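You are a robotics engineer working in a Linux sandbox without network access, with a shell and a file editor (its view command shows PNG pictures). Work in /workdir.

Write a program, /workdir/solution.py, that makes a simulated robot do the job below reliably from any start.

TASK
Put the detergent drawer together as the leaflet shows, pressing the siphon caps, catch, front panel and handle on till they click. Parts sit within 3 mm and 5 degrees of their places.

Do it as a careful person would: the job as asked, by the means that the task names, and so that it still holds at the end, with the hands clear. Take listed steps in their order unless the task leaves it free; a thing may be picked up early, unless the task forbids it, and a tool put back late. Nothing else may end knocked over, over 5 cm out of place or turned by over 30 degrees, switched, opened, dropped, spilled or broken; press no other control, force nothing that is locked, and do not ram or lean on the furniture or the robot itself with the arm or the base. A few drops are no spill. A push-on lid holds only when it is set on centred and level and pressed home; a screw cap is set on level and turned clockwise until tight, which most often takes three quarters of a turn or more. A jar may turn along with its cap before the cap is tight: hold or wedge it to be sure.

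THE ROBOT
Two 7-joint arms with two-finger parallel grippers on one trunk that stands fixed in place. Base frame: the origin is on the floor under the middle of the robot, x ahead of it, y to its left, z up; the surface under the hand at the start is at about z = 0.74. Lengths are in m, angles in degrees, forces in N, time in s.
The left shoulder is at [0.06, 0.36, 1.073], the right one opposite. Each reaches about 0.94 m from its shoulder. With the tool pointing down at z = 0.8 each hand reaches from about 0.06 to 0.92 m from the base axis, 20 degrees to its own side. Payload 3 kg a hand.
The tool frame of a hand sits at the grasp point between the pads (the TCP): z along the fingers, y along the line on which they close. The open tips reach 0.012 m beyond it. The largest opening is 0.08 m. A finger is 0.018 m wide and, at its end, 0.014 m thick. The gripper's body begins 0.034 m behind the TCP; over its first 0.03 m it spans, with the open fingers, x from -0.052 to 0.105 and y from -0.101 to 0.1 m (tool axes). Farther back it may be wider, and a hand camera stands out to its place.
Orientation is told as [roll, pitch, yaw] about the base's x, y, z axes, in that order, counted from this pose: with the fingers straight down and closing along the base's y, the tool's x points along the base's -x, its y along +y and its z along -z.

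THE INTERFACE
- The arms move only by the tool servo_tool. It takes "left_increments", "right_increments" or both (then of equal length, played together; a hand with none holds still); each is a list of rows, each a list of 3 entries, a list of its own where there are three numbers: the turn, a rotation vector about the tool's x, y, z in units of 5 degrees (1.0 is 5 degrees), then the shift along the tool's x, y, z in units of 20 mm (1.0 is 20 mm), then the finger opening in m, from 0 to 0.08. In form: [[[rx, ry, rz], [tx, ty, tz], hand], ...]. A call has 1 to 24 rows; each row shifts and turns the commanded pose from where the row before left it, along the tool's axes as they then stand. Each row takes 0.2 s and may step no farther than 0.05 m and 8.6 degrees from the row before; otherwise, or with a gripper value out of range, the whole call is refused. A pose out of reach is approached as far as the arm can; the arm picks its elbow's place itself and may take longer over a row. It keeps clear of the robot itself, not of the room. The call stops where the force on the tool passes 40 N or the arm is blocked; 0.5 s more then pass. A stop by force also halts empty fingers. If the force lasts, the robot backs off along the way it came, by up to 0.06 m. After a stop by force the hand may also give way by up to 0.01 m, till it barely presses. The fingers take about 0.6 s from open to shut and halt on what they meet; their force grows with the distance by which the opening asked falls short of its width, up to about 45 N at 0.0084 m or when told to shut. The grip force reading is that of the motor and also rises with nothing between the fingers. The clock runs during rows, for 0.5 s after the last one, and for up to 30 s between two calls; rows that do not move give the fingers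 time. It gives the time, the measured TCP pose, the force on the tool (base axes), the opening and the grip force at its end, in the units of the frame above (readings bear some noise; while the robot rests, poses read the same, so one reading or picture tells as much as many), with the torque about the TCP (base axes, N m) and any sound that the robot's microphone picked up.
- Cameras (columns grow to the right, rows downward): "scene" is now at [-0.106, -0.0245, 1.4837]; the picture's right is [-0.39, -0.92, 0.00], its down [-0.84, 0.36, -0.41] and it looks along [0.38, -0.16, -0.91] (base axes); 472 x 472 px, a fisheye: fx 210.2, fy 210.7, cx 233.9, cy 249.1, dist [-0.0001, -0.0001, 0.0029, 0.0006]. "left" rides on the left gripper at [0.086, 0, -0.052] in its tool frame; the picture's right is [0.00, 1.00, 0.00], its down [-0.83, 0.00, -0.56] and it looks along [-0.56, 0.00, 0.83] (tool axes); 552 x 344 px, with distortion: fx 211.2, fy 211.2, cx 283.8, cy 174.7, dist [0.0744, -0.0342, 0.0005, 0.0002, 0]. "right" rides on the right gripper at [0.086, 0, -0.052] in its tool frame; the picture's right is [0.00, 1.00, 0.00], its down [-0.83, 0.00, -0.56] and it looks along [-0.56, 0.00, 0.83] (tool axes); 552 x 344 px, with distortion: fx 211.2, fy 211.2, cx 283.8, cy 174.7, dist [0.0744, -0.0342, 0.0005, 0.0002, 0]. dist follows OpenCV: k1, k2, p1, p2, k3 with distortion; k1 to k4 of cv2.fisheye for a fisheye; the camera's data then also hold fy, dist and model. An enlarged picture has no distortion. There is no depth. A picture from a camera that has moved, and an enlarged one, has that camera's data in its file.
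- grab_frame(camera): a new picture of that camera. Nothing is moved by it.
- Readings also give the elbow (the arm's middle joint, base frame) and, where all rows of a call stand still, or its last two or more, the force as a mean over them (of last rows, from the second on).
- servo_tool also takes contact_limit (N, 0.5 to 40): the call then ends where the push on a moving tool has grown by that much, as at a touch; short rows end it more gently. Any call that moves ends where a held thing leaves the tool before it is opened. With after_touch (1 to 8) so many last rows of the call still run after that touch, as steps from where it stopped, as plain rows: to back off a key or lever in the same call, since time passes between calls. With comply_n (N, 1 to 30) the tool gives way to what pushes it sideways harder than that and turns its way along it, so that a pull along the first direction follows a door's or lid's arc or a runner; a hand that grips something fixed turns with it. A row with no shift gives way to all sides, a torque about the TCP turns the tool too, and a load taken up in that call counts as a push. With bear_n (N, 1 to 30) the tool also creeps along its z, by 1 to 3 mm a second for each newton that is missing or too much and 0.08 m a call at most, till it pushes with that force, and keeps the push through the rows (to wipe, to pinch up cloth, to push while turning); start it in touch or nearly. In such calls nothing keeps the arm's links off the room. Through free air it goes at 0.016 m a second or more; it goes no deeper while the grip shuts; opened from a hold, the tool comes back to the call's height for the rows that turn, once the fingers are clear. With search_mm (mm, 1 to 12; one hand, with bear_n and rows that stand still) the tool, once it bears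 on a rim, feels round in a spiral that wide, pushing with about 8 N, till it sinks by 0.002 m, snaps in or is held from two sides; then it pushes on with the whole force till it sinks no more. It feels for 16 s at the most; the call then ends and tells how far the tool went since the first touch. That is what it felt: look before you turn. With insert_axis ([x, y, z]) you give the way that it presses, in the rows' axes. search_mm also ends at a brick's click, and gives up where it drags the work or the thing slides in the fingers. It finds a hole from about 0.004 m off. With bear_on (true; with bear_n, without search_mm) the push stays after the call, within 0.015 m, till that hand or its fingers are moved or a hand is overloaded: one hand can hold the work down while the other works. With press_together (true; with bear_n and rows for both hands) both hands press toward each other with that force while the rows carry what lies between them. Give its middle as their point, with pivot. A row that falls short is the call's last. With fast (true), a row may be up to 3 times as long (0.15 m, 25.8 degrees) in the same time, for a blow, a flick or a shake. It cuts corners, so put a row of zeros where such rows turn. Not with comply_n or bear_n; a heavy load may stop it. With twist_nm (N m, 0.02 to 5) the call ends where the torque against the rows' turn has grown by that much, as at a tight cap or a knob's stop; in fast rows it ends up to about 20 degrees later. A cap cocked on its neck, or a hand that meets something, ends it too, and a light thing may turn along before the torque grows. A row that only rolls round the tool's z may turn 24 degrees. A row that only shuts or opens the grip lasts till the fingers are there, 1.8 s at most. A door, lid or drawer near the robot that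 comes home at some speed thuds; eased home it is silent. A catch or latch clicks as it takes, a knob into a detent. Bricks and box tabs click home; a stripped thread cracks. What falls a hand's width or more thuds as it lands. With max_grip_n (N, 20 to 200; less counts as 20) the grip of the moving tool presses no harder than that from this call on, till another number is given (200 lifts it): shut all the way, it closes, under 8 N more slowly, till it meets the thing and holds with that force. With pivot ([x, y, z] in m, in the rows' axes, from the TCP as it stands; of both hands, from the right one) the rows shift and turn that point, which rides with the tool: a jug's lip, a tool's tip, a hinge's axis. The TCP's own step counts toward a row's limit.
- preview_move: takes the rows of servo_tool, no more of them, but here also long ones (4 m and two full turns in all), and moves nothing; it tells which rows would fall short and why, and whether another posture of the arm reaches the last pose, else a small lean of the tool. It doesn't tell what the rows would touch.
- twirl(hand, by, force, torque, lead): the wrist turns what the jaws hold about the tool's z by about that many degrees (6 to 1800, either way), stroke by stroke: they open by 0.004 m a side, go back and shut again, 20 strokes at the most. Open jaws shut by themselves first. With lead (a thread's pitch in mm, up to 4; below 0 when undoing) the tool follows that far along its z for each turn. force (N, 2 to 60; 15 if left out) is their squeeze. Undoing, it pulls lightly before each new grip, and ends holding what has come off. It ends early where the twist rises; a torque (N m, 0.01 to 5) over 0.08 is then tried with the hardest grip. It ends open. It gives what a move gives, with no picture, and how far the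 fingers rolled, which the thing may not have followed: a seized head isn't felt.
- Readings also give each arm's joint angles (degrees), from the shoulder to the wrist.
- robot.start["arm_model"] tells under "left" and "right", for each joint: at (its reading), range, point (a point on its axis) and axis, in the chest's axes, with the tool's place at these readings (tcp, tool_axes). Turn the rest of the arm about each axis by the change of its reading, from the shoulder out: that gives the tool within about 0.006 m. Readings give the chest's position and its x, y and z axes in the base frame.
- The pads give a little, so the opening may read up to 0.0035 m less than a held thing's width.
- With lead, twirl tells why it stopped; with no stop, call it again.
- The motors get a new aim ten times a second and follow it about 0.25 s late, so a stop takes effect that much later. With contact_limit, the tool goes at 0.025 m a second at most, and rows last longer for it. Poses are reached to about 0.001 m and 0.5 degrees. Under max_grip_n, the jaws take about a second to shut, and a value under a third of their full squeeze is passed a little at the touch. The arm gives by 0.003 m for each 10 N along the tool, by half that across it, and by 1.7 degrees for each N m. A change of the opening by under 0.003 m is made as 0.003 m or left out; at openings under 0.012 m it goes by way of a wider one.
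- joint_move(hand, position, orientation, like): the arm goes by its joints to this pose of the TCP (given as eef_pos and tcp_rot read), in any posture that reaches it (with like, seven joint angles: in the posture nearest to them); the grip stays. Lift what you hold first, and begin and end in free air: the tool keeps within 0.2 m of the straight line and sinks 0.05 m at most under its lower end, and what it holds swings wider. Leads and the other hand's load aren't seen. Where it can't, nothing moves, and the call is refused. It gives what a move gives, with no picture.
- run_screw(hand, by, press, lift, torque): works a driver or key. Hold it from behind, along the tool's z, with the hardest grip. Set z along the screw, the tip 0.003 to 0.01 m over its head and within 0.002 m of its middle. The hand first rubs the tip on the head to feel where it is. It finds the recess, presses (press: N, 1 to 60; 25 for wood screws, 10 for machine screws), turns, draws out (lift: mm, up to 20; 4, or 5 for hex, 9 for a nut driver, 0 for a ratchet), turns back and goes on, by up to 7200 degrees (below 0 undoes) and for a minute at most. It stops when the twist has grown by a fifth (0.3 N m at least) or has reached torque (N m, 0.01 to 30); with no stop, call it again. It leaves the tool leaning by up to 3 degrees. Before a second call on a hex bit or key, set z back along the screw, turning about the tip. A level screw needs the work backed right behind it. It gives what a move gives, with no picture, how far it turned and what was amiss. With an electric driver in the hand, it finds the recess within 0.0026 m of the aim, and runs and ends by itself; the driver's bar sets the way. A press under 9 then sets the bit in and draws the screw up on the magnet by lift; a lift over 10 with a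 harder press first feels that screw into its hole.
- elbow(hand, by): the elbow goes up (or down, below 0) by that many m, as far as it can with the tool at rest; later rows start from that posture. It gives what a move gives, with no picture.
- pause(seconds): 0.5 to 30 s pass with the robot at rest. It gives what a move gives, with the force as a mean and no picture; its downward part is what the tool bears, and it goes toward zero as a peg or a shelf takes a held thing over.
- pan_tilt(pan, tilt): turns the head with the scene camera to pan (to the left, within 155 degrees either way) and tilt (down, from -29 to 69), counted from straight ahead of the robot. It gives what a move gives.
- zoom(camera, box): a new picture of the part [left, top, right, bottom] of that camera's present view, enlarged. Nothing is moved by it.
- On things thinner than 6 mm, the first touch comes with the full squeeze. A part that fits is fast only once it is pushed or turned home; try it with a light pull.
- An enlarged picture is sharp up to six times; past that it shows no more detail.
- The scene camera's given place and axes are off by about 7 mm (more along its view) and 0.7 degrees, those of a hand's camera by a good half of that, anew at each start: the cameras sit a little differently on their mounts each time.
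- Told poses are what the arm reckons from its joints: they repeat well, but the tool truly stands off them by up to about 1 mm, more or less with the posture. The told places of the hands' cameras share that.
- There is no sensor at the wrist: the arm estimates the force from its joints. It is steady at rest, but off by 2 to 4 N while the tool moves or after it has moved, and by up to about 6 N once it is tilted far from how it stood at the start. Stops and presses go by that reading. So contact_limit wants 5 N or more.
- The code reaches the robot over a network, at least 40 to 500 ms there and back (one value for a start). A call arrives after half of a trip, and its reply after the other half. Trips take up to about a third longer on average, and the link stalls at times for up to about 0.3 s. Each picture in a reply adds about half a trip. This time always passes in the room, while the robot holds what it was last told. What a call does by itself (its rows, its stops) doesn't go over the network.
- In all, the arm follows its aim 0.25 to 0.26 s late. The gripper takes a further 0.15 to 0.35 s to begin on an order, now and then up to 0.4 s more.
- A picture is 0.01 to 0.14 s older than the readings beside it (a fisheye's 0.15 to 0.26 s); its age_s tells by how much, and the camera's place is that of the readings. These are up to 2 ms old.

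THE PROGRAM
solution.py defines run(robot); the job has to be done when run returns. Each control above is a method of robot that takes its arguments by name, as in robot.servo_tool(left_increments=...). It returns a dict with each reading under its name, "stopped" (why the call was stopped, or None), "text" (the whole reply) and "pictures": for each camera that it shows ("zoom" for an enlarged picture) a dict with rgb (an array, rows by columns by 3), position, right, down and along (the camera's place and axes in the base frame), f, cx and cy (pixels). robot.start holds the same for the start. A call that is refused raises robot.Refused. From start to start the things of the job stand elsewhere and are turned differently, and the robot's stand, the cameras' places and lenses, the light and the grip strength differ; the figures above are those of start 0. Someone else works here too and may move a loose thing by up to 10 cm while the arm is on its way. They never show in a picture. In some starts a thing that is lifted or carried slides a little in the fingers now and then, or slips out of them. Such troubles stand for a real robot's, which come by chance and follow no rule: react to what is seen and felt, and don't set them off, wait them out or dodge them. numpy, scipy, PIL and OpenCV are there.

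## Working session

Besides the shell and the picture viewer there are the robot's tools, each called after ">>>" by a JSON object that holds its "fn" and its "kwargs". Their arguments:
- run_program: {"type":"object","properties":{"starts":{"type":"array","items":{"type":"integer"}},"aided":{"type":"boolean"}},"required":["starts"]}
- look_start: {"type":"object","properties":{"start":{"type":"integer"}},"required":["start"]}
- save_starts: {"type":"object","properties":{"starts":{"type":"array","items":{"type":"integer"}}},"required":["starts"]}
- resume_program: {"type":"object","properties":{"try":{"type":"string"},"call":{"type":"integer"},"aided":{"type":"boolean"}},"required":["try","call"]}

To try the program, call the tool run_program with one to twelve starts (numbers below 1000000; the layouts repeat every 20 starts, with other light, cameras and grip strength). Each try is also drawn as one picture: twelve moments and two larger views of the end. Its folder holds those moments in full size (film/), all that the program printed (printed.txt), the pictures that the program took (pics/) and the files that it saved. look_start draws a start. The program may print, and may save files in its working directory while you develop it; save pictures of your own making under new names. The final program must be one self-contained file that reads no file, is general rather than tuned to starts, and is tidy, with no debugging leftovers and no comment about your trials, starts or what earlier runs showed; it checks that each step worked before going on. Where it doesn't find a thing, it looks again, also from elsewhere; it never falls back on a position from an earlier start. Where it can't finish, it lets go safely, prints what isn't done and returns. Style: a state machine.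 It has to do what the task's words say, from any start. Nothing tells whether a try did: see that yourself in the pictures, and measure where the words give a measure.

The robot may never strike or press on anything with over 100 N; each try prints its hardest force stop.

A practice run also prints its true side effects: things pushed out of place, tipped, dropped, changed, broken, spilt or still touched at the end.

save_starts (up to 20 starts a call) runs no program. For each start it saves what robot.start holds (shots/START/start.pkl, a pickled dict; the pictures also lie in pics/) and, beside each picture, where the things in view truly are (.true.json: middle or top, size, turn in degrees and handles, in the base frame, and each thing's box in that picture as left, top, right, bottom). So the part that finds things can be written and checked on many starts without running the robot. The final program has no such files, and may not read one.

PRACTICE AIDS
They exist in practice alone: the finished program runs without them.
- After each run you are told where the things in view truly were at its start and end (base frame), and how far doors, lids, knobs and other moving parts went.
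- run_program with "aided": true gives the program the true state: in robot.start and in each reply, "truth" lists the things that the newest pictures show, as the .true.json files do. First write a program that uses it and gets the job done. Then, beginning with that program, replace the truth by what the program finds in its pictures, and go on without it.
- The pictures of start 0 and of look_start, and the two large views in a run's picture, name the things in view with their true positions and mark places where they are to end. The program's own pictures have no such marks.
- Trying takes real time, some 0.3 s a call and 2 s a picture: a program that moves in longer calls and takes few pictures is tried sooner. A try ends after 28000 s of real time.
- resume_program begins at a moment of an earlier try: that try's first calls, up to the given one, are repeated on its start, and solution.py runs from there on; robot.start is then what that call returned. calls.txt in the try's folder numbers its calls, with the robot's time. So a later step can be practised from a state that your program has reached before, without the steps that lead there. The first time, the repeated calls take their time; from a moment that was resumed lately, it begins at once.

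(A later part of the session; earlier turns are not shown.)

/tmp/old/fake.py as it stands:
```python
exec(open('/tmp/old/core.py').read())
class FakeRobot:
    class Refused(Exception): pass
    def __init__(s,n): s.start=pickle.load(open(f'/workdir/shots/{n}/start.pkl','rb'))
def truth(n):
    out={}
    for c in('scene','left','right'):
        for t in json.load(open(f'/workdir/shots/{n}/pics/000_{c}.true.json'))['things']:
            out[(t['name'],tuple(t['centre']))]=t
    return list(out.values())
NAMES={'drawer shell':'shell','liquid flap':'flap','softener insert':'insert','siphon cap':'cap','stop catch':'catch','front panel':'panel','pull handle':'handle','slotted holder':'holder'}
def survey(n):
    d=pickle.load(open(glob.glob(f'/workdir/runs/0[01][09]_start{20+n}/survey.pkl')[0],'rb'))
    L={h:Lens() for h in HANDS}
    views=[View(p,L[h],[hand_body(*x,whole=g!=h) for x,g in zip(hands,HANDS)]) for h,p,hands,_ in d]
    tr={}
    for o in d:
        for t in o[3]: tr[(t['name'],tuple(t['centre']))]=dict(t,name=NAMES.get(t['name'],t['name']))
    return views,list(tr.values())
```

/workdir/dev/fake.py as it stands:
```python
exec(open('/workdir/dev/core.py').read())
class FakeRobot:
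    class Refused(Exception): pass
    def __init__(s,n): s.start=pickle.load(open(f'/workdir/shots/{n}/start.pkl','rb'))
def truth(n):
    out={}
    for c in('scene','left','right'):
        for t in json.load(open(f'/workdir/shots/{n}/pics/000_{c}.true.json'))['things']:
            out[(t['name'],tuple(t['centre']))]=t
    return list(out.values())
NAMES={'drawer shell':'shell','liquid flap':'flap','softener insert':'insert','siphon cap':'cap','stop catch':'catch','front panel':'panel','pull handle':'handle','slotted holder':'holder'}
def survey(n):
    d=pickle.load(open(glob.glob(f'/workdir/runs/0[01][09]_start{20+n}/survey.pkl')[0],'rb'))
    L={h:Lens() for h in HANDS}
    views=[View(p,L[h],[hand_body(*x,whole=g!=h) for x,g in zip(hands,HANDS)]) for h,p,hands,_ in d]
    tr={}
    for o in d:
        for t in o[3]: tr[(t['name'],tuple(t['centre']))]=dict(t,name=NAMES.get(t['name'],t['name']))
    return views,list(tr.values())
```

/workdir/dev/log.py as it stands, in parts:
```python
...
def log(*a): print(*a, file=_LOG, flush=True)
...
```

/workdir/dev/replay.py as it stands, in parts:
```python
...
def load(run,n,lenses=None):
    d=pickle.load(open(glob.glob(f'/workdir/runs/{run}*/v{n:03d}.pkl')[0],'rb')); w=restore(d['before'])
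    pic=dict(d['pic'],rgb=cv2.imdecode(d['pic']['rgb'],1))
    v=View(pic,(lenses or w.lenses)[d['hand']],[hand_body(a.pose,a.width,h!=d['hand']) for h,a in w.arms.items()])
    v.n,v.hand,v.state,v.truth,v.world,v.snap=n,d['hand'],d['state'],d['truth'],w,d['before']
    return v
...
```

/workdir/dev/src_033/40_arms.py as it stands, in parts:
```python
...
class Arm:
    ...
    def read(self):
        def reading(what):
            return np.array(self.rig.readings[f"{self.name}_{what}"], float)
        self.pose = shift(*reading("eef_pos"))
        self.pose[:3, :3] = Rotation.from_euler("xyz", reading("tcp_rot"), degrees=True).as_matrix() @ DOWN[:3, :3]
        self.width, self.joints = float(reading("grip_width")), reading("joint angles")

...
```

```bash
cd /workdir && head -8 runs/033_start153/log.txt | cut -c1-300; sed -n '/^PLAN flap/,/^PLAN short/p' runs/033_start153/log.txt | cut -c1-200 | head -120
```

```text
SURVEY long divider c0 t0 v0
    settle [0.43 0.45 0.41 0.38] wobble [0.18 0.19 0.2  0.2 ]
    posture off left 43 [   2.5   38.8   42.9  100.5  -34.1   47.8 -159.8]
    settle [0.43 0.44 0.42 0.36 0.52 0.57 0.56 0.5 ] wobble [0.35 0.34 0.38 0.3  0.81 0.35 0.21 0.51]
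    lens [array([-5.31,  2.14, -4.02,  0.13,  0.41, -0.17]), array([ 0.26, -0.71,  2.13, -0.06,  0.81,  0.15])] shell [551.6 -52.0 740.0 | 0.0 -0.0 -171.4] [[575, -212], [533, -332], [370, -66], [398, -321], [602, -322]]
    cpu 13
PLAN long divider c20 t46 v8
    move left long divider seat pick [463.3 226.7 810.5 | -179.2 0.0 89.7] w3 cost 0.3 early 0
PLAN flap c46 t93 v16
    move left flap seat pick [409.8 276.0 804.6 | -179.8 -0.1 89.6] w3 cost 1.9 early 0
APPROACH flap c46 t93 v16
    fit holder [17] 0.67 [0.4 0.2 -0.1 | -0.0 -0.0 0.2]
    fit flap [17] 0.55 [0.2 0.2 0.1 | 0.5 0.0 0.0]
GRASP flap c48 t97 v17
    c51 l servo {'contact_limit': 8} z64.3 F [-0.3 -0.4  0.5] w15.6 
    shut w2.9
LIFT flap c52 t103 v17
CARRY flap c53 t105 v17
ALIGN flap c54 t109 v17
    fit shell [18] 0.54 [-0.0 -0.7 0.0 | 0.0 -0.0 0.0]
    fit shell [20] 0.58 [1.7 0.9 -0.6 | 0.1 0.1 0.0]
    fit flap [19, 20] 0.36 [-1.4 3.2 -0.0 | 1.9 0.6 0.4]
    fit flap [19, 20] 0.55 [-8.4 2.8 0.1 | 1.7 0.8 0.9]
    fit flap [19, 20] 0.55 [-8.4 2.8 0.1 | 1.7 0.8 0.8]
    fit flap [19, 20] 0.55 [-8.5 -11.9 1.2 | -13.7 1.1 0.5]
    fit flap [19, 20] 0.52 [-8.3 16.9 3.0 | 17.0 0.4 0.6]
    in hand [7.8 1.2 -0.1 | -2.2 1.0 -1.5] shell [552.7 -51.2 740.2 | 0.1 -0.1 -171.5]
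CARRY flap c58 t112 v20
ALIGN flap c59 t113 v20
    fit shell [21] 0.51 [0.1 -0.2 0.3 | 0.0 -0.0 0.0]
    fit shell [23] 0.57 [1.6 1.2 -0.7 | 0.1 0.1 0.0]
    fit flap [22, 23] 0.53 [0.2 0.1 -0.1 | -0.4 -0.2 -0.5]
    fit flap [22, 23] 0.53 [0.2 0.1 -0.1 | -0.4 -0.2 -0.5]
    fit flap [22, 23] 0.53 [0.2 0.1 -0.1 | -0.4 -0.2 -0.5]
    fit flap [22, 23] 0.56 [-0.3 -14.1 1.1 | -15.6 0.3 -0.3]
    fit flap [22, 23] 0.55 [0.4 16.2 2.3 | 16.5 -0.5 0.3]
    in hand [8.1 1.8 -0.0 | -2.4 0.8 -1.5] shell [552.5 -51.0 740.4 | 0.1 -0.0 -171.5]
INSERT flap c62 t113 v23
    home 2 [0.2 0.5 -0.1 | -0.1 -0.1 -0.2]
    c65 l servo {'contact_limit': 8} z102.8 F [-1.2  0.2  0.8] w2.9 stopped in row 15 : 
    part at [0.7 0.2 70.0 | 0.1 0.1 0.2]
CARRY flap c66 t120 v23
ALIGN flap c67 t121 v23
    fit shell [24] 0.52 [-0.2 0.1 0.2 | 0.0 -0.0 0.0]
    fit shell [26] 0.58 [1.8 1.1 -0.6 | 0.2 0.1 0.0]
    fit flap [25, 26] 0.56 [0.4 0.3 -0.4 | 0.2 0.0 0.1]
    fit flap [25, 26] 0.56 [0.4 0.3 -0.5 | 0.2 0.0 0.1]
    fit flap [25, 26] 0.56 [0.4 0.3 -0.5 | 0.2 0.0 0.1]
    fit flap [25, 26] 0.55 [-0.0 -15.2 1.3 | -16.0 0.3 -0.4]
    fit flap [25, 26] 0.56 [0.7 15.4 2.3 | 16.2 -0.4 0.3]
    in hand [8.0 1.8 0.2 | -2.4 0.8 -1.7] shell [552.7 -51.0 740.3 | 0.1 -0.0 -171.5]
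INSERT flap c70 t121 v26
    home 2 [-0.0 0.4 0.4 | -0.2 0.0 0.2]
    c73 l servo {'contact_limit': 8} z102.6 F [0.1 0.4 0.4] w2.9 stopped in row 15 : 
    part at [0.9 0.2 70.4 | 0.1 -0.3 -0.1]
CARRY flap c74 t129 v26
ALIGN flap c75 t129 v26
    fit shell [27] 0.51 [0.2 0.4 0.2 | 0.0 -0.0 -0.0]
    fit shell [29] 0.58 [1.6 0.8 -0.7 | 0.2 0.1 0.1]
    fit flap [28, 29] 0.53 [0.0 -0.3 0.2 | -0.1 0.0 -0.1]
    fit flap [28, 29] 0.53 [0.0 -0.3 0.2 | -0.1 0.0 -0.1]
    fit flap [28, 29] 0.52 [0.1 -0.6 0.2 | -0.3 -0.0 -0.3]
    fit flap [28, 29] 0.54 [-0.4 -15.2 1.7 | -15.8 0.4 -0.4]
    fit flap [28, 29] 0.54 [0.4 15.0 2.7 | 16.2 -0.4 0.1]
    in hand [8.1 1.5 -0.3 | -2.0 0.7 -1.4] shell [552.6 -51.4 740.3 | 0.0 -0.1 -171.5]
INSERT flap c78 t129 v29
    home 3 [0.1 -0.9 0.3 | -0.3 -0.2 0.0]
    c82 l servo {'contact_limit': 8} z103.0 F [-0.6  0.7  1.4] w2.9 stopped in row 14 : 
    part at [0.0 -0.5 69.9 | 0.2 -0.1 -0.0]
CARRY flap c83 t137 v29
ALIGN flap c84 t138 v29
    fit shell [30] 0.51 [-0.2 -0.3 0.2 | 0.0 -0.0 0.0]
    fit shell [32] 0.58 [1.7 1.2 -0.6 | 0.2 0.1 0.0]
    fit flap [31, 32] 0.56 [0.1 0.9 -0.8 | 0.6 0.0 0.1]
    fit flap [31, 32] 0.56 [0.1 0.9 -0.8 | 0.6 0.0 0.1]
    fit flap [31, 32] 0.56 [0.1 0.9 -0.8 | 0.6 0.0 0.2]
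    fit flap [31, 32] 0.53 [-0.3 -14.6 0.9 | -15.7 0.3 -0.3]
    fit flap [31, 32] 0.56 [0.4 16.1 2.0 | 16.6 -0.4 0.4]
    in hand [8.2 1.9 0.2 | -2.2 0.7 -1.6] shell [552.8 -51.0 740.2 | 0.1 -0.0 -171.5]
INSERT flap c87 t138 v32
    home 3 [0.1 -0.0 -0.6 | 0.0 -0.1 -0.2]
    c91 l servo {'contact_limit': 8} z102.7 F [-0.4  0.3  0.4] w2.9 stopped in row 15 : 
    part at [1.5 0.6 69.8 | -0.0 -0.0 0.2]
CARRY flap c92 t146 v32
ALIGN flap c93 t147 v32
    fit shell [33] 0.52 [0.2 0.1 0.3 | 0.0 -0.0 -0.0]
    fit shell [35] 0.58 [1.5 1.2 -0.8 | 0.1 0.1 0.0]
    fit flap [34, 35] 0.56 [0.2 0.3 0.0 | 0.3 0.1 0.0]
    fit flap [34, 35] 0.52 [0.2 -0.4 0.2 | -0.3 -0.0 -0.3]
    fit flap [34, 35] 0.52 [0.2 -0.4 0.2 | -0.3 -0.0 -0.3]
    fit flap [34, 35] 0.55 [-0.3 -14.9 1.6 | -15.8 0.5 -0.3]
    fit flap [34, 35] 0.55 [0.5 15.3 2.8 | 16.3 -0.4 0.2]
    in hand [8.2 1.8 -0.2 | -2.1 0.6 -1.6] shell [552.7 -51.1 740.4 | 0.0 -0.1 -171.5]
INSERT flap c96 t147 v35
    home 1 [-0.7 0.5 0.1 | 0.1 0.0 -0.3]
    c98 l servo {'contact_limit': 8} z102.6 F [-0.4  1.1  1.6] w2.9 stopped in row 14 : 
    part at [-0.7 0.1 70.6 | -0.1 -0.1 0.3]
CARRY flap c99 t153 v35
ALIGN flap c100 t154 v35
    fit shell [36] 0.52 [0.0 0.1 0.2 | 0.0 -0.0 -0.0]
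    fit shell [38] 0.58 [1.5 1.2 -0.7 | 0.1 0.1 0.0]
    fit flap [37, 38] 0.56 [0.3 0.2 -0.3 | 0.4 0.1 0.1]
    fit flap [37, 38] 0.56 [0.3 0.2 -0.3 | 0.4 0.1 0.1]
    fit flap [37, 38] 0.56 [0.3 0.2 -0.3 | 0.4 0.1 0.1]
    fit flap [37, 38] 0.56 [-0.1 -15.1 1.4 | -15.7 0.4 -0.3]
    fit flap [37, 38] 0.56 [0.7 15.2 2.4 | 16.4 -0.4 0.2]
    in hand [8.0 1.7 -0.0 | -2.4 0.6 -1.8] shell [552.6 -51.1 740.3 | 0.1 -0.1 -171.5]
INSERT flap c103 t154 v38
    home 1 [-0.3 -0.7 0.5 | 0.2 -0.0 -0.0]
    c105 l servo {'contact_limit': 8} z102.9 F [-1.2  0.9  1.4] w2.9 stopped in row 14 : 
    part at [1.5 -1.5 69.6 | -0.2 -0.2 0.0]
CARRY flap c106 t161 v38
ALIGN flap c107 t161 v38
    fit shell [39] 0.52 [-0.1 0.3 0.2 | 0.0 -0.0 -0.0]
    fit shell [41] 0.57 [1.6 1.0 -0.6 | 0.1 0.0 0.0]
    fit flap [40, 41] 0.55 [-0.2 -0.0 -0.2 | 0.2 0.1 -0.0]
    fit flap [40, 41] 0.52 [-0.1 -0.6 -0.0 | -0.4 -0.0 -0.3]
    fit flap [40, 41] 0.55 [-0.2 -0.0 -0.2 | 0.2 0.1 -0.0]
    fit flap [40, 41] 0.55 [-0.6 -15.2 1.5 | -15.8 0.5 -0.3]
    fit flap [40, 41] 0.55 [0.2 15.0 2.4 | 16.2 -0.4 0.1]
    in hand [8.3 1.4 -0.1 | -2.3 0.6 -1.7] shell [552.8 -51.4 740.2 | 0.0 -0.1 -171.5]
INSERT flap c110 t161 v41
    home 3 [0.6 0.4 -0.4 | -0.1 0.1 -0.0]
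    c114 l servo {'contact_limit': 8} z102.8 F [-1.1  0.7  1. ] w2.9 stopped in row 14 : 
    part at [-2.0 0.9 69.8 | 0.1 0.1 0.0]
CARRY flap c115 t169 v41
ALIGN flap c116 t170 v41
    fit shell [42] 0.51 [0.1 0.0 0.4 | 0.0 -0.0 -0.0]
```

```bash
cd /workdir && cat dev/over.py dev/replay.py | head -70; python3 - <<'EOF'
import pickle,glob,numpy as np
from scipy.spatial.transform import Rotation as R
np.set_printoptions(precision=1,suppress=True)
for run in ('033_start152','033_start153','033_start159','033_start148'):
    f=sorted(glob.glob(f'/workdir/runs/{run}/s*_survey.pkl'))[0]; s=pickle.load(open(f,'rb'))
    print(run,'holder',s['holder'][:3,3]*1e3,R.from_matrix(s['holder'][:3,:3]).as_euler('xyz',degrees=True))
    for p in s['parts']:
        if p and p[0]=='holder': print('   ',p[1][:3,3]*1e3,R.from_matrix(p[1][:3,:3]).as_euler('xyz',degrees=True),p[2][:3,3]*1e3)
EOF
sed -n '/^PLAN long/,/^PLAN flap/p' runs/033_start153/log.txt | cut -c1-200 | head -40
```

```text
"""usage: over.py RUN SNAP n,n [scale] -> /tmp/o.png: logged views with the model of that snapshot drawn in"""
exec(open('/workdir/dev/replay.py').read())
run,snap=sys.argv[1:3]; ims=[]
d=pickle.load(open(sorted(glob.glob('/workdir/runs/'+run+'*/'+snap+'*.pkl'))[0],'rb')); w=restore(d)
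for n in sys.argv[3].split(','):
    v=load(run,int(n)); ims.append(overlay(v,everything(w),float(sys.argv[4]) if len(sys.argv)>4 else 1.3,n))
pack(ims,'/tmp/o.png',1500)
exec(open('/workdir/dev/fake.py').read())
class FakeArm:
    def __init__(s,name,st): s.name=name; s.aim,s.opening,s.pose,s.width=st
def restore(snap,layout=None):
    w=World(); w.shell.pose=snap['shell']; w.holder.pose=snap['holder']; w.leaflet=[Body(SHAPES['leaflet'],p) for p in snap['leaflet']]
    w.arms={h:FakeArm(h,a) for h,a in zip(HANDS,snap['arms'])}
    w.lenses={h:Lens(*[x.copy() for x in l]) for h,l in zip(HANDS,snap['lens'])}
    car={None:None,'shell':w.shell,'holder':w.holder,**w.arms}
    for s,p,d in zip(w.steps,snap['parts'],snap['done']):
        s.part=p and Body(s.kind.shape,p[1],car[p[0]]); s.done=d
    for s,a in zip(w.steps,snap.get('askew',[])): s.askew=a
    return w
def load(run,n,lenses=None):
    d=pickle.load(open(glob.glob(f'/workdir/runs/{run}*/v{n:03d}.pkl')[0],'rb')); w=restore(d['before'])
    pic=dict(d['pic'],rgb=cv2.imdecode(d['pic']['rgb'],1))
    v=View(pic,(lenses or w.lenses)[d['hand']],[hand_body(a.pose,a.width,h!=d['hand']) for h,a in w.arms.items()])
    v.n,v.hand,v.state,v.truth,v.world,v.snap=n,d['hand'],d['state'],d['truth'],w,d['before']
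    return v
def everything(w): return w.known()+[s.part for s in w.steps if s.part and s.part not in w.known()]
def offline(run,snap):
    """world + planner from a state snapshot"""
    folder=glob.glob('/workdir/runs/'+run+'*')[0]; d=pickle.load(open(sorted(glob.glob(folder+'/'+snap+'*.pkl'))[0],'rb')); n=int(re.search(r'start(\d+)',folder)[1])%20
    w=restore(d); w.table=t=Table.__new__(Table); t.chart=Chart([]); t.to_edge=np.load(f'/workdir/dev/worlds/edge{n}.npy')
    t.clutter=[Body(Shape([p/MM],step=8.0),pose) for p,pose in d.get('clutter') or []]
    rig=Rig(FakeRobot(n))
    for a,s in zip(rig.arms,d['arms']): a.aim=a.pose=s[0]
    return w,Planner(rig,w)
033_start152 holder [638.2 258.5 740. ] [  0.    0.  -75.1]
    [ 0.1 12.2 10.5] [ 0.9  0.  -0. ] [650.1 261.5 750.5]
    [-57.5 -42.6   9.5] [-0.3  0.  -0.3] [582.3 303.2 749.5]
    [ 58.1 -43.7  10.4] [-0.2  0.  -0.2] [611.  191.2 750.4]
    [-0.2 67.3 10.9] [ 0.7 -0.  -0.2] [703.2 276.  750.9]
033_start153 holder [462.9 235.2 740. ] [  0.    0.  -90.3]
    [ 8.5 -0.4 10. ] [-0.8 -0.   0. ] [462.5 226.7 750. ]
    [-49.2 -55.1  10. ] [-0.2  0.1 -0.1] [408.1 284.7 750. ]
    [ 66.1 -55.4  10. ] [-0.6  0.   0.1] [407.2 169.4 750. ]
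    [ 8.5 54.8 10.6] [-0.7 -0.1  0.1] [517.6 226.4 750.6]
033_start159 holder [672.9 263.2 740. ] [  -0.     0.  -102.3]
    [ 0.1  0.3 10.8] [ 0.2 -0.  -0. ] [673.2 263.  750.8]
    [-56.2 -54.9  10.4] [-0.1 -0.1  0.2] [631.3 329.8 750.4]
    [ 59.  -54.8  10.5] [-0.2  0.   0. ] [606.8 217.2 750.5]
    [ 0.3 55.2 10.7] [ 0.3 -0.1 -0.1] [726.8 251.1 750.7]
033_start148 holder [616.4 162.6 740. ] [   0.    0. -106.]
    [ 0.7  0.6 10.7] [0.1 0.1 0.1] [616.8 161.8 750.7]
    [-54.5 -54.9  10. ] [-0.5  0.  -0. ] [578.7 230.2 750. ]
    [ 58.8 -55.   10.1] [-0.3 -0.1 -0.1] [547.4 121.2 750.1]
    [ 0.3 55.9 10.3] [ 0.5  0.  -0. ] [670.2 147.  750.3]
PLAN long divider c20 t46 v8
    move left long divider seat pick [463.3 226.7 810.5 | -179.2 0.0 89.7] w3 cost 0.3 early 0
APPROACH long divider c20 t46 v8
    fit holder [9] 0.73 [8.6 1.5 0.1 | 0.0 -0.0 -0.0]
    fit long divider [9] 0.72 [0.1 0.6 0.1 | 1.3 0.1 0.1]
GRASP long divider c22 t55 v9
    c25 l servo {'contact_limit': 8} z70.7 F [-0.8 -0.4  1. ] w15.0 
    shut w2.3
LIFT long divider c26 t61 v9
CARRY long divider c27 t63 v9
ALIGN long divider c31 t73 v9
    fit shell [10] 0.57 [-1.2 -0.6 0.5 | 0.0 -0.0 -0.0]
    fit shell [12] 0.47 [2.3 1.2 -1.0 | 0.1 -0.2 0.1]
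    fit long divider [11, 12] 0.50 [-5.7 0.3 0.9 | -0.3 -0.1 -0.1]
    fit long divider [11, 12] 0.58 [-9.1 0.3 0.9 | -0.2 -0.2 0.0]
    fit long divider [11, 12] 0.58 [-9.1 0.3 0.9 | -0.2 -0.2 0.0]
    fit long divider [11, 12] 0.37 [-6.9 -13.7 2.4 | -12.8 -0.2 0.0]
    fit long divider [11, 12] 0.58 [-9.1 16.7 3.2 | 15.6 -0.2 -0.0]
    in hand [8.7 0.5 -0.9 | 0.2 -0.3 0.0] shell [552.6 -51.3 740.6 | 0.0 -0.1 -171.4]
CARRY long divider c35 t78 v12
ALIGN long divider c36 t81 v12
    fit shell [13] 0.60 [-0.0 0.2 0.4 | 0.0 -0.0 0.0]
    fit shell [15] 0.47 [2.4 1.0 -0.9 | 0.1 -0.3 0.1]
    fit long divider [14, 15] 0.57 [0.3 -0.1 -0.0 | -0.0 0.0 0.1]
    fit long divider [14, 15] 0.57 [0.3 -0.1 -0.0 | -0.0 0.0 0.1]
    fit long divider [14, 15] 0.57 [0.3 -0.1 -0.0 | -0.0 0.0 0.1]
    fit long divider [14, 15] 0.57 [0.3 -16.6 2.1 | -16.0 0.0 0.1]
    fit long divider [14, 15] 0.57 [0.3 16.3 2.4 | 15.9 0.0 -0.0]
    in hand [8.5 0.5 -0.7 | 0.2 -0.3 0.0] shell [552.6 -51.5 740.5 | 0.0 -0.1 -171.4]
INSERT long divider c39 t81 v15
    home 2 [-0.4 -0.1 -0.7 | -0.2 -0.2 0.2]
    c42 l servo {'contact_limit': 8} z64.8 F [-0.6  1.1  5.5] w2.3 
    part at [0.4 0.7 0.6 | 0.2 -0.2 -0.2]
PRESS long divider c42 t89 v15
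    part at [0.4 0.7 0.6 | 0.2 -0.2 -0.2]
LET_GO long divider c42 t89 v15
CHECK long divider c44 t92 v15
    fit shell [16] 0.53 [-0.1 0.3 0.5 | 0.0 -0.0 -0.1]
    fit long divider [16] 0.55 [0.3 0.5 0.3 | 0.3 0.3 0.0]
PLAN flap c46 t93 v16
```

```bash
cd /workdir && cat src/30_views.py
```

```text
# ---------------------------------------------------------------- pictures and edge fitting

@dataclass(eq=False)
class Lens:
    """What has been learnt about one camera: its mount's error, focal error and colour cast."""
    error: np.ndarray = field(default_factory=lambda: np.zeros(7))
    cast: np.ndarray = field(default_factory=lambda: np.zeros(2))


LENS_SPREAD = np.array([4 * MM] * 3 + [0.007] * 3 + [0.002])
WOBBLE = np.array([0.4 * MM] * 3 + [0.001] * 3)


def likeness(chroma, colour):
    """From 0 to 1: how well each chroma value fits a colour, which shade makes paler."""
    colour = np.array(colour, np.float32)
    size = float(colour @ colour)
    share = np.clip(chroma @ colour / size, 0.7, 1.8)[..., None] if size > 0.1 else 1.0
    spread = 0.11 + 0.09 * size ** 0.5
    return np.exp(-0.5 * ((chroma - share * colour) ** 2).sum(-1) / spread ** 2)


class View:
    """One picture of a hand camera, with what is needed to project into it."""

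    def __init__(self, picture, lens, hidden_by=()):
        self.lens, self.hidden_by, self.wobble, self.play = lens, list(hidden_by), np.zeros(6), 1.0
        self.rgb = np.asarray(picture["rgb"])
        self.size = np.array(self.rgb.shape[1::-1])
        self.told = shift(*picture["position"])
        axes = np.array([picture["right"], picture["down"], picture["along"]], float).T
        self.told[:3, :3] = Rotation.from_matrix(axes).as_matrix()
        self.f, self.middle = float(picture["f"]), np.array([picture["cx"], picture["cy"]], float)
        self.bend = tuple(picture.get("dist", (0.0, 0.0))[:2])
        self.smooth = cv2.GaussianBlur(self.rgb.astype(np.float32), (0, 0), 0.8) + 8
        self.unexplained = np.ones(self.rgb.shape[:2], np.float32)

    def pose(self):
        return self.told @ twist(self.lens.error[:6]) @ twist(self.wobble)

    def chroma(self, colours):
        return np.log(colours[..., ::2] / colours[..., 1:2]) - self.lens.cast.astype(np.float32)

    def project(self, points):
        """Pixels and depths of points in the base frame."""
        local = apply(inv(self.pose()), points)
        flat = local[..., :2] / np.maximum(local[..., 2:], 1e-3)
        square = np.minimum((flat ** 2).sum(-1, keepdims=True), 2.2)
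        flat = flat * (1 + self.bend[0] * square + self.bend[1] * square ** 2)
        return flat * self.f * (1 + self.lens.error[6]) + self.middle, local[..., 2]

    def inside(self, pixels, margin=0):
        return ((pixels >= margin) & (pixels <= self.size - 1 - margin)).all(-1)

    def sample(self, pixels, image=None):
        pixels = pixels.astype(np.float32)
        image = self.smooth if image is None else image
        return cv2.remap(image, pixels[..., 0], pixels[..., 1], cv2.INTER_LINEAR, borderMode=cv2.BORDER_REPLICATE)

    def learn_cast(self):
        """Takes the lens's colour cast from the mat."""
        for _ in range(2):
            chroma = self.chroma(self.smooth)
            mat = chroma[(chroma[..., 0] < -0.12) & (chroma[..., 1] < 0)]
            if len(mat) > 2000:
                self.lens.cast = self.lens.cast + np.median(mat, axis=0) - MAT

    def shares(self):
        """For each colour, how surely each pixel has that one rather than another."""
        chroma = self.chroma(self.smooth)
        fits = np.array([likeness(chroma, colour) ** 2 for colour in COLOURS])
        return dict(zip(COLOURS, (fits / (fits.sum(0) + 0.003)).astype(np.float32)))

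    def explain(self, bodies):
        """Notes the pixels that lie on the edges and creases of these bodies."""
        points = np.vstack([apply(body.pose, body.shape.outline) for body in bodies])
        for body in bodies:
            points = points[~body.hides(points, self.pose()[:3, 3], -0.3 * MM)]
        pixels, depth = self.project(points)
        self.unexplained = np.ones(self.rgb.shape[:2], np.float32)
        for pixel in np.round(4 * pixels[self.inside(pixels) & (depth > 0.02)]).astype(int).tolist():
            cv2.circle(self.unexplained, pixel, 7, 0.0, -1, shift=2)

    def covered(self, bodies, margin):
        """The pixels that show these bodies, grown by the margin, or a hand."""
        mask = np.zeros(self.rgb.shape[:2], np.uint8)
        for body in list(bodies) + self.hidden_by:
            for piece in body.shape.pieces:
                first, second = np.triu_indices(min(len(piece), 8), 1)
                along = np.linspace(0, 1, 3 + int(body.shape.radius / 0.03))[:, None, None]
                points = np.vstack([piece, *(piece[first] * along + piece[second] * (1 - along))])
                pixels, depth = self.project(apply(body.pose, points))
                ahead = (depth > 0.01) & (np.abs(pixels - self.middle) < 8 * self.f).all(1)
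                if ahead.sum() > 2:
                    hull = cv2.convexHull(np.round(pixels[ahead]).astype(np.int32))
                    grown = (1.5 * MM if body in self.hidden_by else margin) * self.f / np.median(depth[ahead])
                    cv2.fillConvexPoly(mask, hull, 1)
                    cv2.polylines(mask, [hull], True, 1, int(np.clip(2 * grown, 1, 80)))
        return mask


class Trace:
    """A body's visible edge points in one view, each with the picture's edges found across it."""
    PEAKS = 4

    def __init__(self, view, body, others, reach, most=400):
        self.view, self.body = view, body
        shape, eye = body.shape, view.pose()[:3, 3]
        toward = unit(apply(inv(body.pose), eye) - shape.points)
        facing = np.stack([(shape.one * toward).sum(1), (shape.two * toward).sum(1)], 1)
        rim = (facing > 0).sum(1) == 1
        world = apply(body.pose, shape.points)
        pixels, depth = view.project(world)
        keep = (rim | (shape.sharp & (facing > 0).all(1))) & view.inside(pixels, 4) & (depth > 0.02)
        keep = np.flatnonzero(keep & (np.abs((shape.tangents * toward).sum(1)) < 0.95))
        thinning = max(1.0, len(keep) / (2 * most))
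        keep = keep[np.arange(0, len(keep) - 0.5, thinning).astype(int)]
        keep = keep[~body.hides(world[keep], eye)]
        for other in others:
            if other is not body:
                keep = keep[~other.hides(world[keep], eye)]
        for other in view.hidden_by:
            keep = keep[~other.hides(world[keep], eye, 1.5 * MM)]
        self.count, self.index = len(keep), keep
        self.world, self.pixels, self.rim = world[keep], pixels[keep], rim[keep]
        self.scale = view.f / depth[keep]
        self.length = shape.step * thinning
        if self.count:
            self._search(facing[keep], reach)

    def _search(self, facing, reach):
        view, shape, axes = self.view, self.body.shape, self.body.pose[:3, :3]
        one, two = shape.one[self.index] @ axes.T, shape.two[self.index] @ axes.T
        first = np.where(self.rim, facing[:, 0] > 0, one[:, 2] > two[:, 2])[:, None]
        main, other = np.where(first, one, two), np.where(first, two, one)
        along = view.project(self.world + shape.tangents[self.index] @ axes.T * MM)[0] - self.pixels
        outward = unit(other - main * (main * other).sum(1, keepdims=True))
        normal = unit(along[:, ::-1] * (1, -1))
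        side = ((view.project(self.world + outward * MM)[0] - self.pixels) * normal).sum(1, keepdims=True)
        self.normal = np.where(side < 0, -normal, normal)

        span = int(np.clip(reach * np.median(self.scale), 3, 90)) + 4
        across = np.arange(-span, span + 1.0)
        line = self.pixels[:, None] + self.normal[:, None] * across[:, None]
        stride = along * np.where(shape.sharp[self.index], 0.4, 0.2)[:, None] * shape.step / MM
        colours = np.mean([view.sample(line + k * stride[:, None]) for k in (-1, -0.5, 0, 0.5, 1)], 0)
        slope = colours[:, 2:] - colours[:, :-2]
        steep = np.linalg.norm(slope, axis=2)
        before, here, after = steep[:, 1:-3], steep[:, 2:-2], steep[:, 3:-1]
        peak = (here > before) & (here >= after) & view.inside(line[:, 3:-3], 2)
        offset = across[3:-3] + 0.5 * (after - before) / np.maximum(2 * here - before - after, 1e-6)

        own = likeness(view.chroma(colours), shape.colour)
        darker = np.log(colours[:, 1:-5].sum(2) / colours[:, 5:-1].sum(2))
        lit = (main[:, 2] > 0.7) & (~self.rim | (shape.colour == WHITE and axes[2, 2] > 0.7))
        contrast = np.where(lit[:, None], np.maximum(darker, -0.15 * darker), 0.8 * np.abs(darker))
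        contrast = contrast + self.rim[:, None] * 0.4 * np.maximum(own[:, :-6] - own[:, 6:], 0)
        fitting = np.maximum(own[:, :-6], own[:, 1:-5])
        strength = peak * np.minimum(1, 0.1 + 2 * fitting) * contrast ** 2 / (contrast ** 2 + 0.08 ** 2)
        strength *= 0.5 + 0.5 * contrast / (contrast + 0.25)
        best = np.argsort(-strength, axis=1)[:, :self.PEAKS + span // 12]
        self.strength = np.take_along_axis(strength, best, 1)
        self.offset = np.where(self.strength > 0, np.take_along_axis(offset, best, 1), 1e3)
        self.noise = np.hypot(0.5, 0.3 * MM * self.scale)

    def gradients(self):
        """Pixels that each edge moves for a step of the body (base axes) and of the lens."""
        camera = self.view.pose()
        local = apply(inv(camera), self.world)
        radial = (self.normal * local[:, :2]).sum(1)
        pull = np.c_[self.normal, -radial / local[:, 2]] * self.scale[:, None]
        force = pull @ camera[:3, :3].T
        by_body = np.c_[force, np.cross(self.world - self.body.centre(), force)]
        return by_body, np.c_[-pull, -np.cross(local, pull), radial * self.scale]

    def matches(self, moved=0.0, slack=0.0):
        """The weight and offset of the best edge near each point, after it has moved by so many pixels."""
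        width = np.hypot(self.noise * 1.3, slack * self.scale)[:, None]
        rest = self.offset - np.asarray(moved)[..., None]
        weight = self.strength * np.exp(-0.5 * (rest / width) ** 2)
        total = weight.sum(-1) + 1e-9
        return weight.max(-1), (weight * rest).sum(-1) / total

    def trust(self):
        return min(1.0, self.length / 0.012) / self.noise ** 2


def nudged(body, step):
    """The body's pose after a shift and a turn about its centre, both in base axes."""
    about = shift(*body.centre())
    return about @ twist(step) @ inv(about) @ body.pose


def offset_from(body, pose):
    """The step that leads from the given pose to the body's."""
    about = shift(*apply(pose, body.shape.middle))
    return untwist(inv(about) @ body.pose @ inv(pose) @ about)


def spread(across, up, tilt, yaw):
    """How far a pose may be off, as a matrix: sideways and upward in mm, tilted and turned in degrees."""
    return np.diag(np.r_[np.array([across, across, up]) * MM, np.radians([tilt, tilt, yaw])])


def slide_in(tool, body, slip, swing, cant=0.7):
    """How far a body may be off in the fingers: it slips (mm), swings and cants (degrees) between the pads."""
    axes, lever = tool[:3, :3], body.centre() - tool[:3, 3]
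    turns = axes * np.radians([cant, swing, 0.7])
    return np.block([[axes * np.array([slip, 0.85 * cant, slip]) * MM, np.cross(turns.T, lever).T], [np.zeros((3, 3)), turns]])


def traces_of(body, views, others, reach):
    return [t for t in (Trace(v, body, others, reach) for v in views) if t.count >= 5]


def edge_score(body, views, others=()):
    """The share of the body's visible edges that the pictures show, and their length."""
    traces = traces_of(body, views, others, 1.5 * MM)
    length = sum(t.count * t.length for t in traces)
    return sum(t.matches()[0].sum() * t.length for t in traces) / max(length, 1e-6), length


def fit(body, views, doubt, others=(), tries=60):
    """Moves the body to where its edges suit the views best, within the doubt. Returns the edge score."""
    start, sizes = body.pose.copy(), np.linalg.norm(doubt, axis=1)
    reach = 2 * (sizes[:3].max() + sizes[3:].max() * body.shape.radius * 0.7)
    random = np.random.default_rng(0)
    coarse = np.geomspace(max(reach / 5, 0.4 * MM), 0.3 * MM, 9)
    for count, slacks in ((tries, coarse), (1, (0.6 * MM, 0.3 * MM, 0, 0)), (1, (0, 0))):
        traces = traces_of(body, views, others, reach if count > 1 else 2.5 * MM)
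        if not traces:
            return 0.0
        slopes = [t.gradients()[0] @ doubt for t in traces]
        done = np.linalg.solve(doubt, offset_from(body, start))
        steps = random.normal(size=(count, 6)) * (np.arange(count) > 0)[:, None]
        for slack in slacks:
            normal, target, gain = np.tile(np.eye(6), (count, 1, 1)), -(done + steps), 0.0
            for trace, slope in zip(traces, slopes):
                weight, rest = trace.matches(steps @ slope.T, slack)
                gain = gain + weight.sum(1) * trace.length / 0.012
                weight = weight * trace.trust()
                normal += (weight @ (slope[:, :, None] * slope[:, None]).reshape(-1, 36)).reshape(-1, 6, 6)
                target += (weight * rest) @ slope
            steps = steps + np.linalg.solve(normal, target[..., None])[..., 0]
        best = np.argmax(gain - 0.05 * ((done + steps) ** 2).sum(1))
        body.pose = nudged(body, doubt @ steps[best])
    return edge_score(body, views, others)[0]


def support(body, views, others=()):
    """The length of the body's edges that the views bear out beyond chance, each view being fitted on its own."""
    total = 0.0
    for view in views:
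        seen = Body(body.shape, body.pose)
        fit(seen, [view], spread(0.7, 0.3, 0.2, 1), others, 6)
        for trace in traces_of(seen, [view], others, 1.5 * MM):
            total += (trace.matches()[0] - 0.2) @ view.sample(trace.pixels[None], view.unexplained)[0] * trace.length
    return total


def pin(view, body, doubt, others=()):
    """Moves the view, not the body, till the body's edges suit it. Returns the edge score."""
    seen = Body(body.shape, body.pose.copy())
    score = fit(seen, [view], doubt, [other for other in others if other is not body])
    view.wobble = untwist(inv(view.told @ twist(view.lens.error[:6])) @ body.pose @ inv(seen.pose) @ view.pose())
    return score


def adjust(doubts, views, others=(), lenses=(), slacks=(0.6 * MM, 0.3 * MM, 0)):
    """Fits the bodies and the given lenses together. Each view may stand off its told place a little."""
    bodies, lenses = list(doubts), list(lenses)
    starts = [b.pose.copy() for b in bodies]
    others = bodies + [other for other in others if other not in bodies]
    scales = block_diag(*doubts.values(), *[np.diag(LENS_SPREAD)] * len(lenses), *[np.diag(WOBBLE * v.play) for v in views])
    at_lens = 6 * len(bodies)
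    at_view = at_lens + 7 * len(lenses)
    for slack in slacks:
        done = [offset_from(b, s) for b, s in zip(bodies, starts)] + [k.error for k in lenses] + [v.wobble for v in views]
        done = np.linalg.solve(scales, np.concatenate(done))
        traces, slopes = [], []
        for i, body in enumerate(bodies):
            for trace in traces_of(body, views, others, 2.5 * slack + 2 * MM):
                by_body, by_lens = trace.gradients()
                k = at_view + 6 * views.index(trace.view)
                slope = np.zeros((trace.count, len(scales)))
                slope[:, 6 * i:6 * i + 6], slope[:, k:k + 6] = by_body, by_lens[:, :6]
                if trace.view.lens in lenses:
                    j = at_lens + 7 * lenses.index(trace.view.lens)
                    slope[:, j:j + 7] = by_lens
                traces.append(trace)
                slopes.append(slope @ scales)
        step = np.zeros(len(scales))
        for _ in range(5):
            normal, target = np.eye(len(scales)), -(done + step)
            for trace, slope in zip(traces, slopes):
                weight, rest = trace.matches(slope @ step, slack)
                normal += slope.T @ (slope * (weight * trace.trust())[:, None])
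                target += slope.T @ (weight * trace.trust() * rest)
            step += np.linalg.solve(normal, target)
        step = scales @ step
        for body, pose in [(body, nudged(body, step[6 * i:6 * i + 6])) for i, body in enumerate(bodies)]:
            body.pose = pose
        for i, lens in enumerate(lenses):
            lens.error = lens.error + step[at_lens + 7 * i:at_lens + 7 * i + 7]
        for i, view in enumerate(views):
            view.wobble = view.wobble + step[at_view + 6 * i:at_view + 6 * i + 6]
```

```bash
cd /workdir && python3 dev/over.py 033_start153 s062 22,23 2.0; for r in runs/033_*; do echo -n "$r "; sed -n '/^GRASP flap/,/^PLAN short/p' $r/log.txt | grep -E "shut|in hand" | head -2 | cut -c1-60 | tr '\n' ' '; echo; done
```

```text
runs/033_start148     shut w2.9     in hand [-3.9 0.2 0.1 | 0.3 0.2 0.3] shell [683.8 -237.4 
runs/033_start149     shut w2.9     in hand [-0.3 -0.2 -0.9 | -0.6 0.0 -0.1] shell [675.9 -1 
runs/033_start150     shut w2.9     in hand [-1.6 -0.8 -1.1 | -0.6 0.4 -0.3] shell [693.3 -6 
runs/033_start151     shut w2.9     shut w2.9 
runs/033_start152     shut w2.9     shut w2.9 
runs/033_start153     shut w2.9     in hand [7.8 1.2 -0.1 | -2.2 1.0 -1.5] shell [552.7 -51. 
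runs/033_start154     shut w3.0     in hand [-2.0 0.1 -0.7 | -0.5 0.2 -0.8] shell [733.6 44. 
runs/033_start155     shut w2.9     in hand [-1.9 -1.0 -2.2 | 0.2 0.2 -0.4] shell [545.1 56. 
runs/033_start156     shut w2.8     in hand [0.6 1.2 -1.1 | 0.0 -0.4 0.1] shell [676.8 24.1  
runs/033_start157     shut w2.9     in hand [1.3 -0.2 -0.7 | -0.4 0.3 -0.4] shell [658.9 -26 
runs/033_start158     shut w2.7     in hand [0.0 -1.3 -2.1 | 0.8 0.1 0.3] shell [735.9 22.4  
runs/033_start159     shut w2.9     in hand [2.5 1.3 -0.9 | -0.3 -0.3 -0.0] shell [555.0 -6. 
```

View /tmp/o.png

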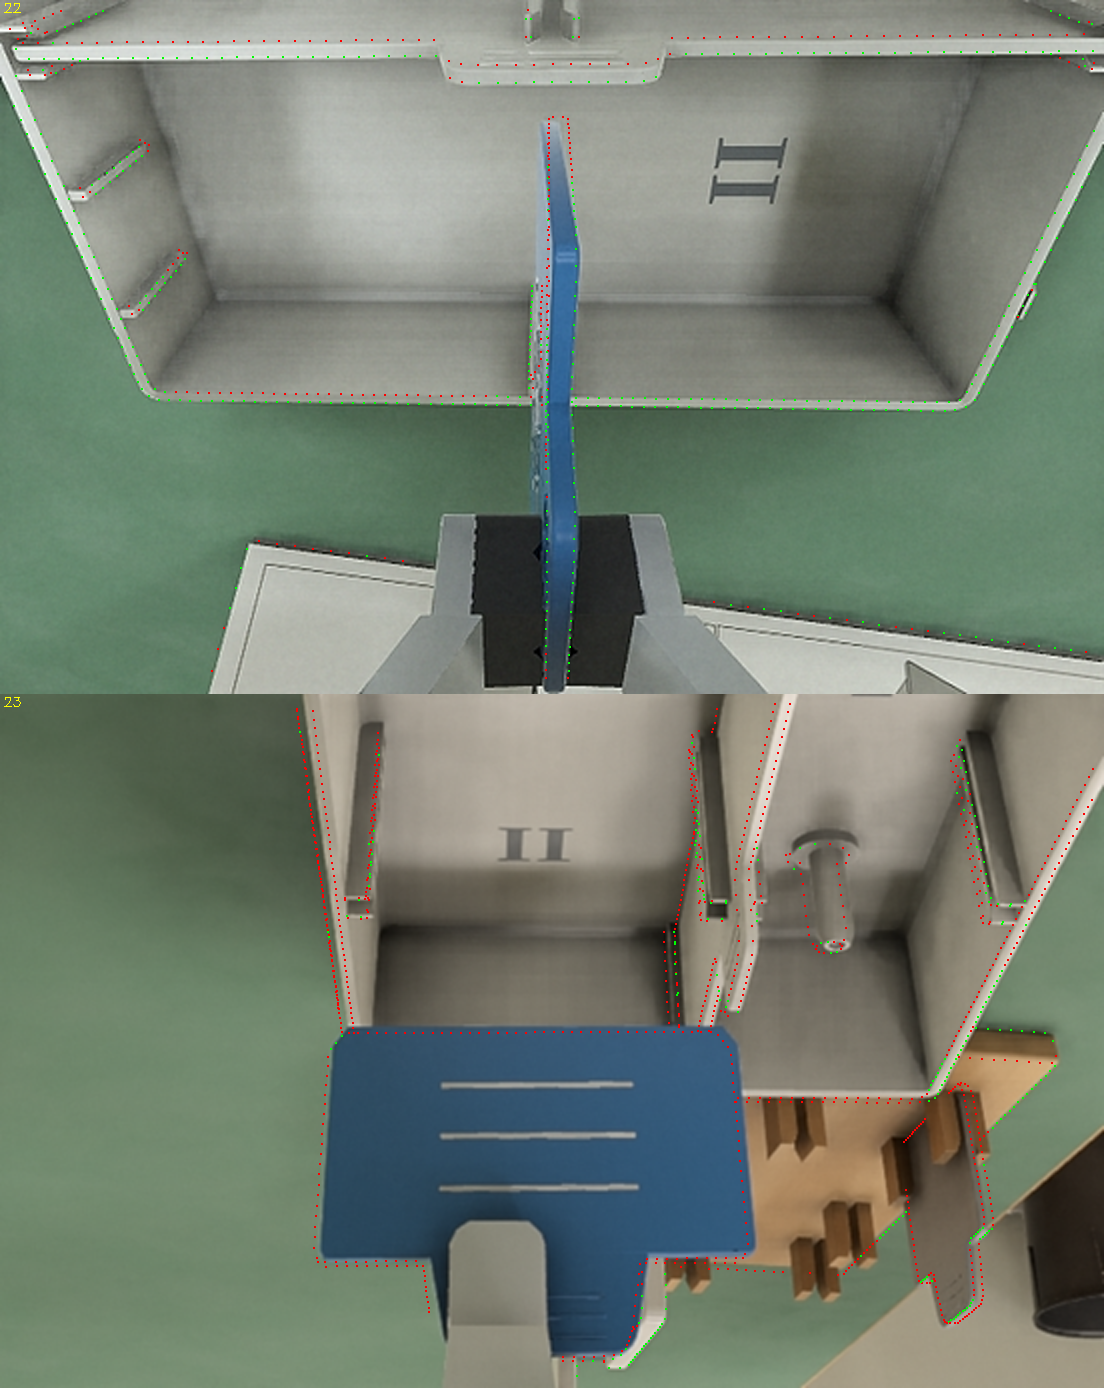

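```bash
cd /workdir && cat > dev/inhand.py <<'EOF'
import sys,glob,re,numpy as np,collections
np.set_printoptions(precision=2,suppress=True)
D=collections.defaultdict(list)
for pre in sys.argv[1:]:
  for d in sorted(glob.glob('/workdir/runs/'+pre+'*')):
    cur=None;last=None
    L=open(d+'/log.txt').read().split('\n')
    for i,l in enumerate(L):
        m=re.match(r'([A-Z_]+) (.*?) c(\d+) t',l)
        if m:
            if m[1]=='INSERT' and last is not None and fresh:
                nxt=next(x for x in L[i+1:] if re.match(r'[A-Z_]+ ',x)).split()[0]
                D[m[2]].append(np.r_[last,nxt=='CARRY',int(d.split('start')[1])]); fresh=False
            if m[1]=='LIFT': fresh=True
        m=re.match(r'    in hand \[(.*?)\]',l)
        if m: last=np.array(m[1].replace('|','').split(),float)
for k,v in D.items():
    v=np.array(v); print(k,len(v),'median abs',np.median(abs(v[:,:6]),0),'90%',np.percentile(abs(v[:,:6]),90,axis=0),'jams',int(v[:,6].sum()))
    for r in v[v[:,6]>0]: print('      jam',r)
EOF
python3 dev/inhand.py 022 033 030
```

```text
long divider 32 median abs [0.75 0.5  0.45 0.6  0.2  0.1 ] 90% [2.58 0.99 4.08 1.   0.5  0.4 ] jams 1
      jam [ -0.2   0.8  -0.8  -0.4  -0.4  -0.1   1.  111. ]
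flap 31 median abs [1.3 0.6 1.1 0.6 0.3 0.3] 90% [3.9 1.3 2.2 0.8 0.5 0.8] jams 2
      jam [  8.1   1.8  -0.   -2.4   0.8  -1.5   1.  153. ]
      jam [ -0.7   0.6  -1.   -1.    0.2  -0.8   1.  146. ]
short divider 31 median abs [0.8 0.6 1.  0.2 0.3 0.1] 90% [2.9 1.1 1.9 0.6 0.5 0.4] jams 0
cap 60 median abs [0.45 0.3  0.85 0.1  0.25 0.1 ] 90% [1.   0.71 1.71 0.31 0.51 0.3 ] jams 0
insert 28 median abs [0.3  0.3  1.7  0.15 0.2  0.1 ] 90% [0.83 0.76 3.03 0.3  0.4  0.33] jams 6
      jam [  0.4   0.4  -1.9  -0.1   0.6  -0.5   1.  112. ]
      jam [  0.   -0.3  -1.7  -0.4  -0.3  -0.    1.  114. ]
      jam [ -0.    0.   -2.3  -0.3   0.   -0.3   1.  117. ]
      jam [  0.2   0.2  -1.4  -0.1   0.1  -0.1   1.  158. ]
      jam [  1.3   1.   -1.7  -0.1   0.1  -0.    1.  146. ]
      jam [ -0.2  -0.    0.   -0.2   0.1  -0.3   1.  147. ]
catch 29 median abs [0.4 0.3 0.7 0.1 0.3 0.2] 90% [0.9  0.62 1.32 0.4  1.14 0.6 ] jams 2
      jam [  0.7   0.2  -1.    0.    0.    0.1   1.  156. ]
      jam [  0.5  -0.1  -0.9   0.1   0.    0.3   1.  144. ]
panel 29 median abs [0.7 0.6 0.6 0.3 0.3 0.1] 90% [5.9  1.22 4.88 1.1  0.7  0.24] jams 0
handle 29 median abs [0.3 0.3 0.7 0.4 0.3 0.2] 90% [1.24 0.82 1.1  1.2  0.6  0.62] jams 1
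      jam [ -0.2  -0.6  -3.4  -1.2   0.2  -1.    1.  143. ]
```

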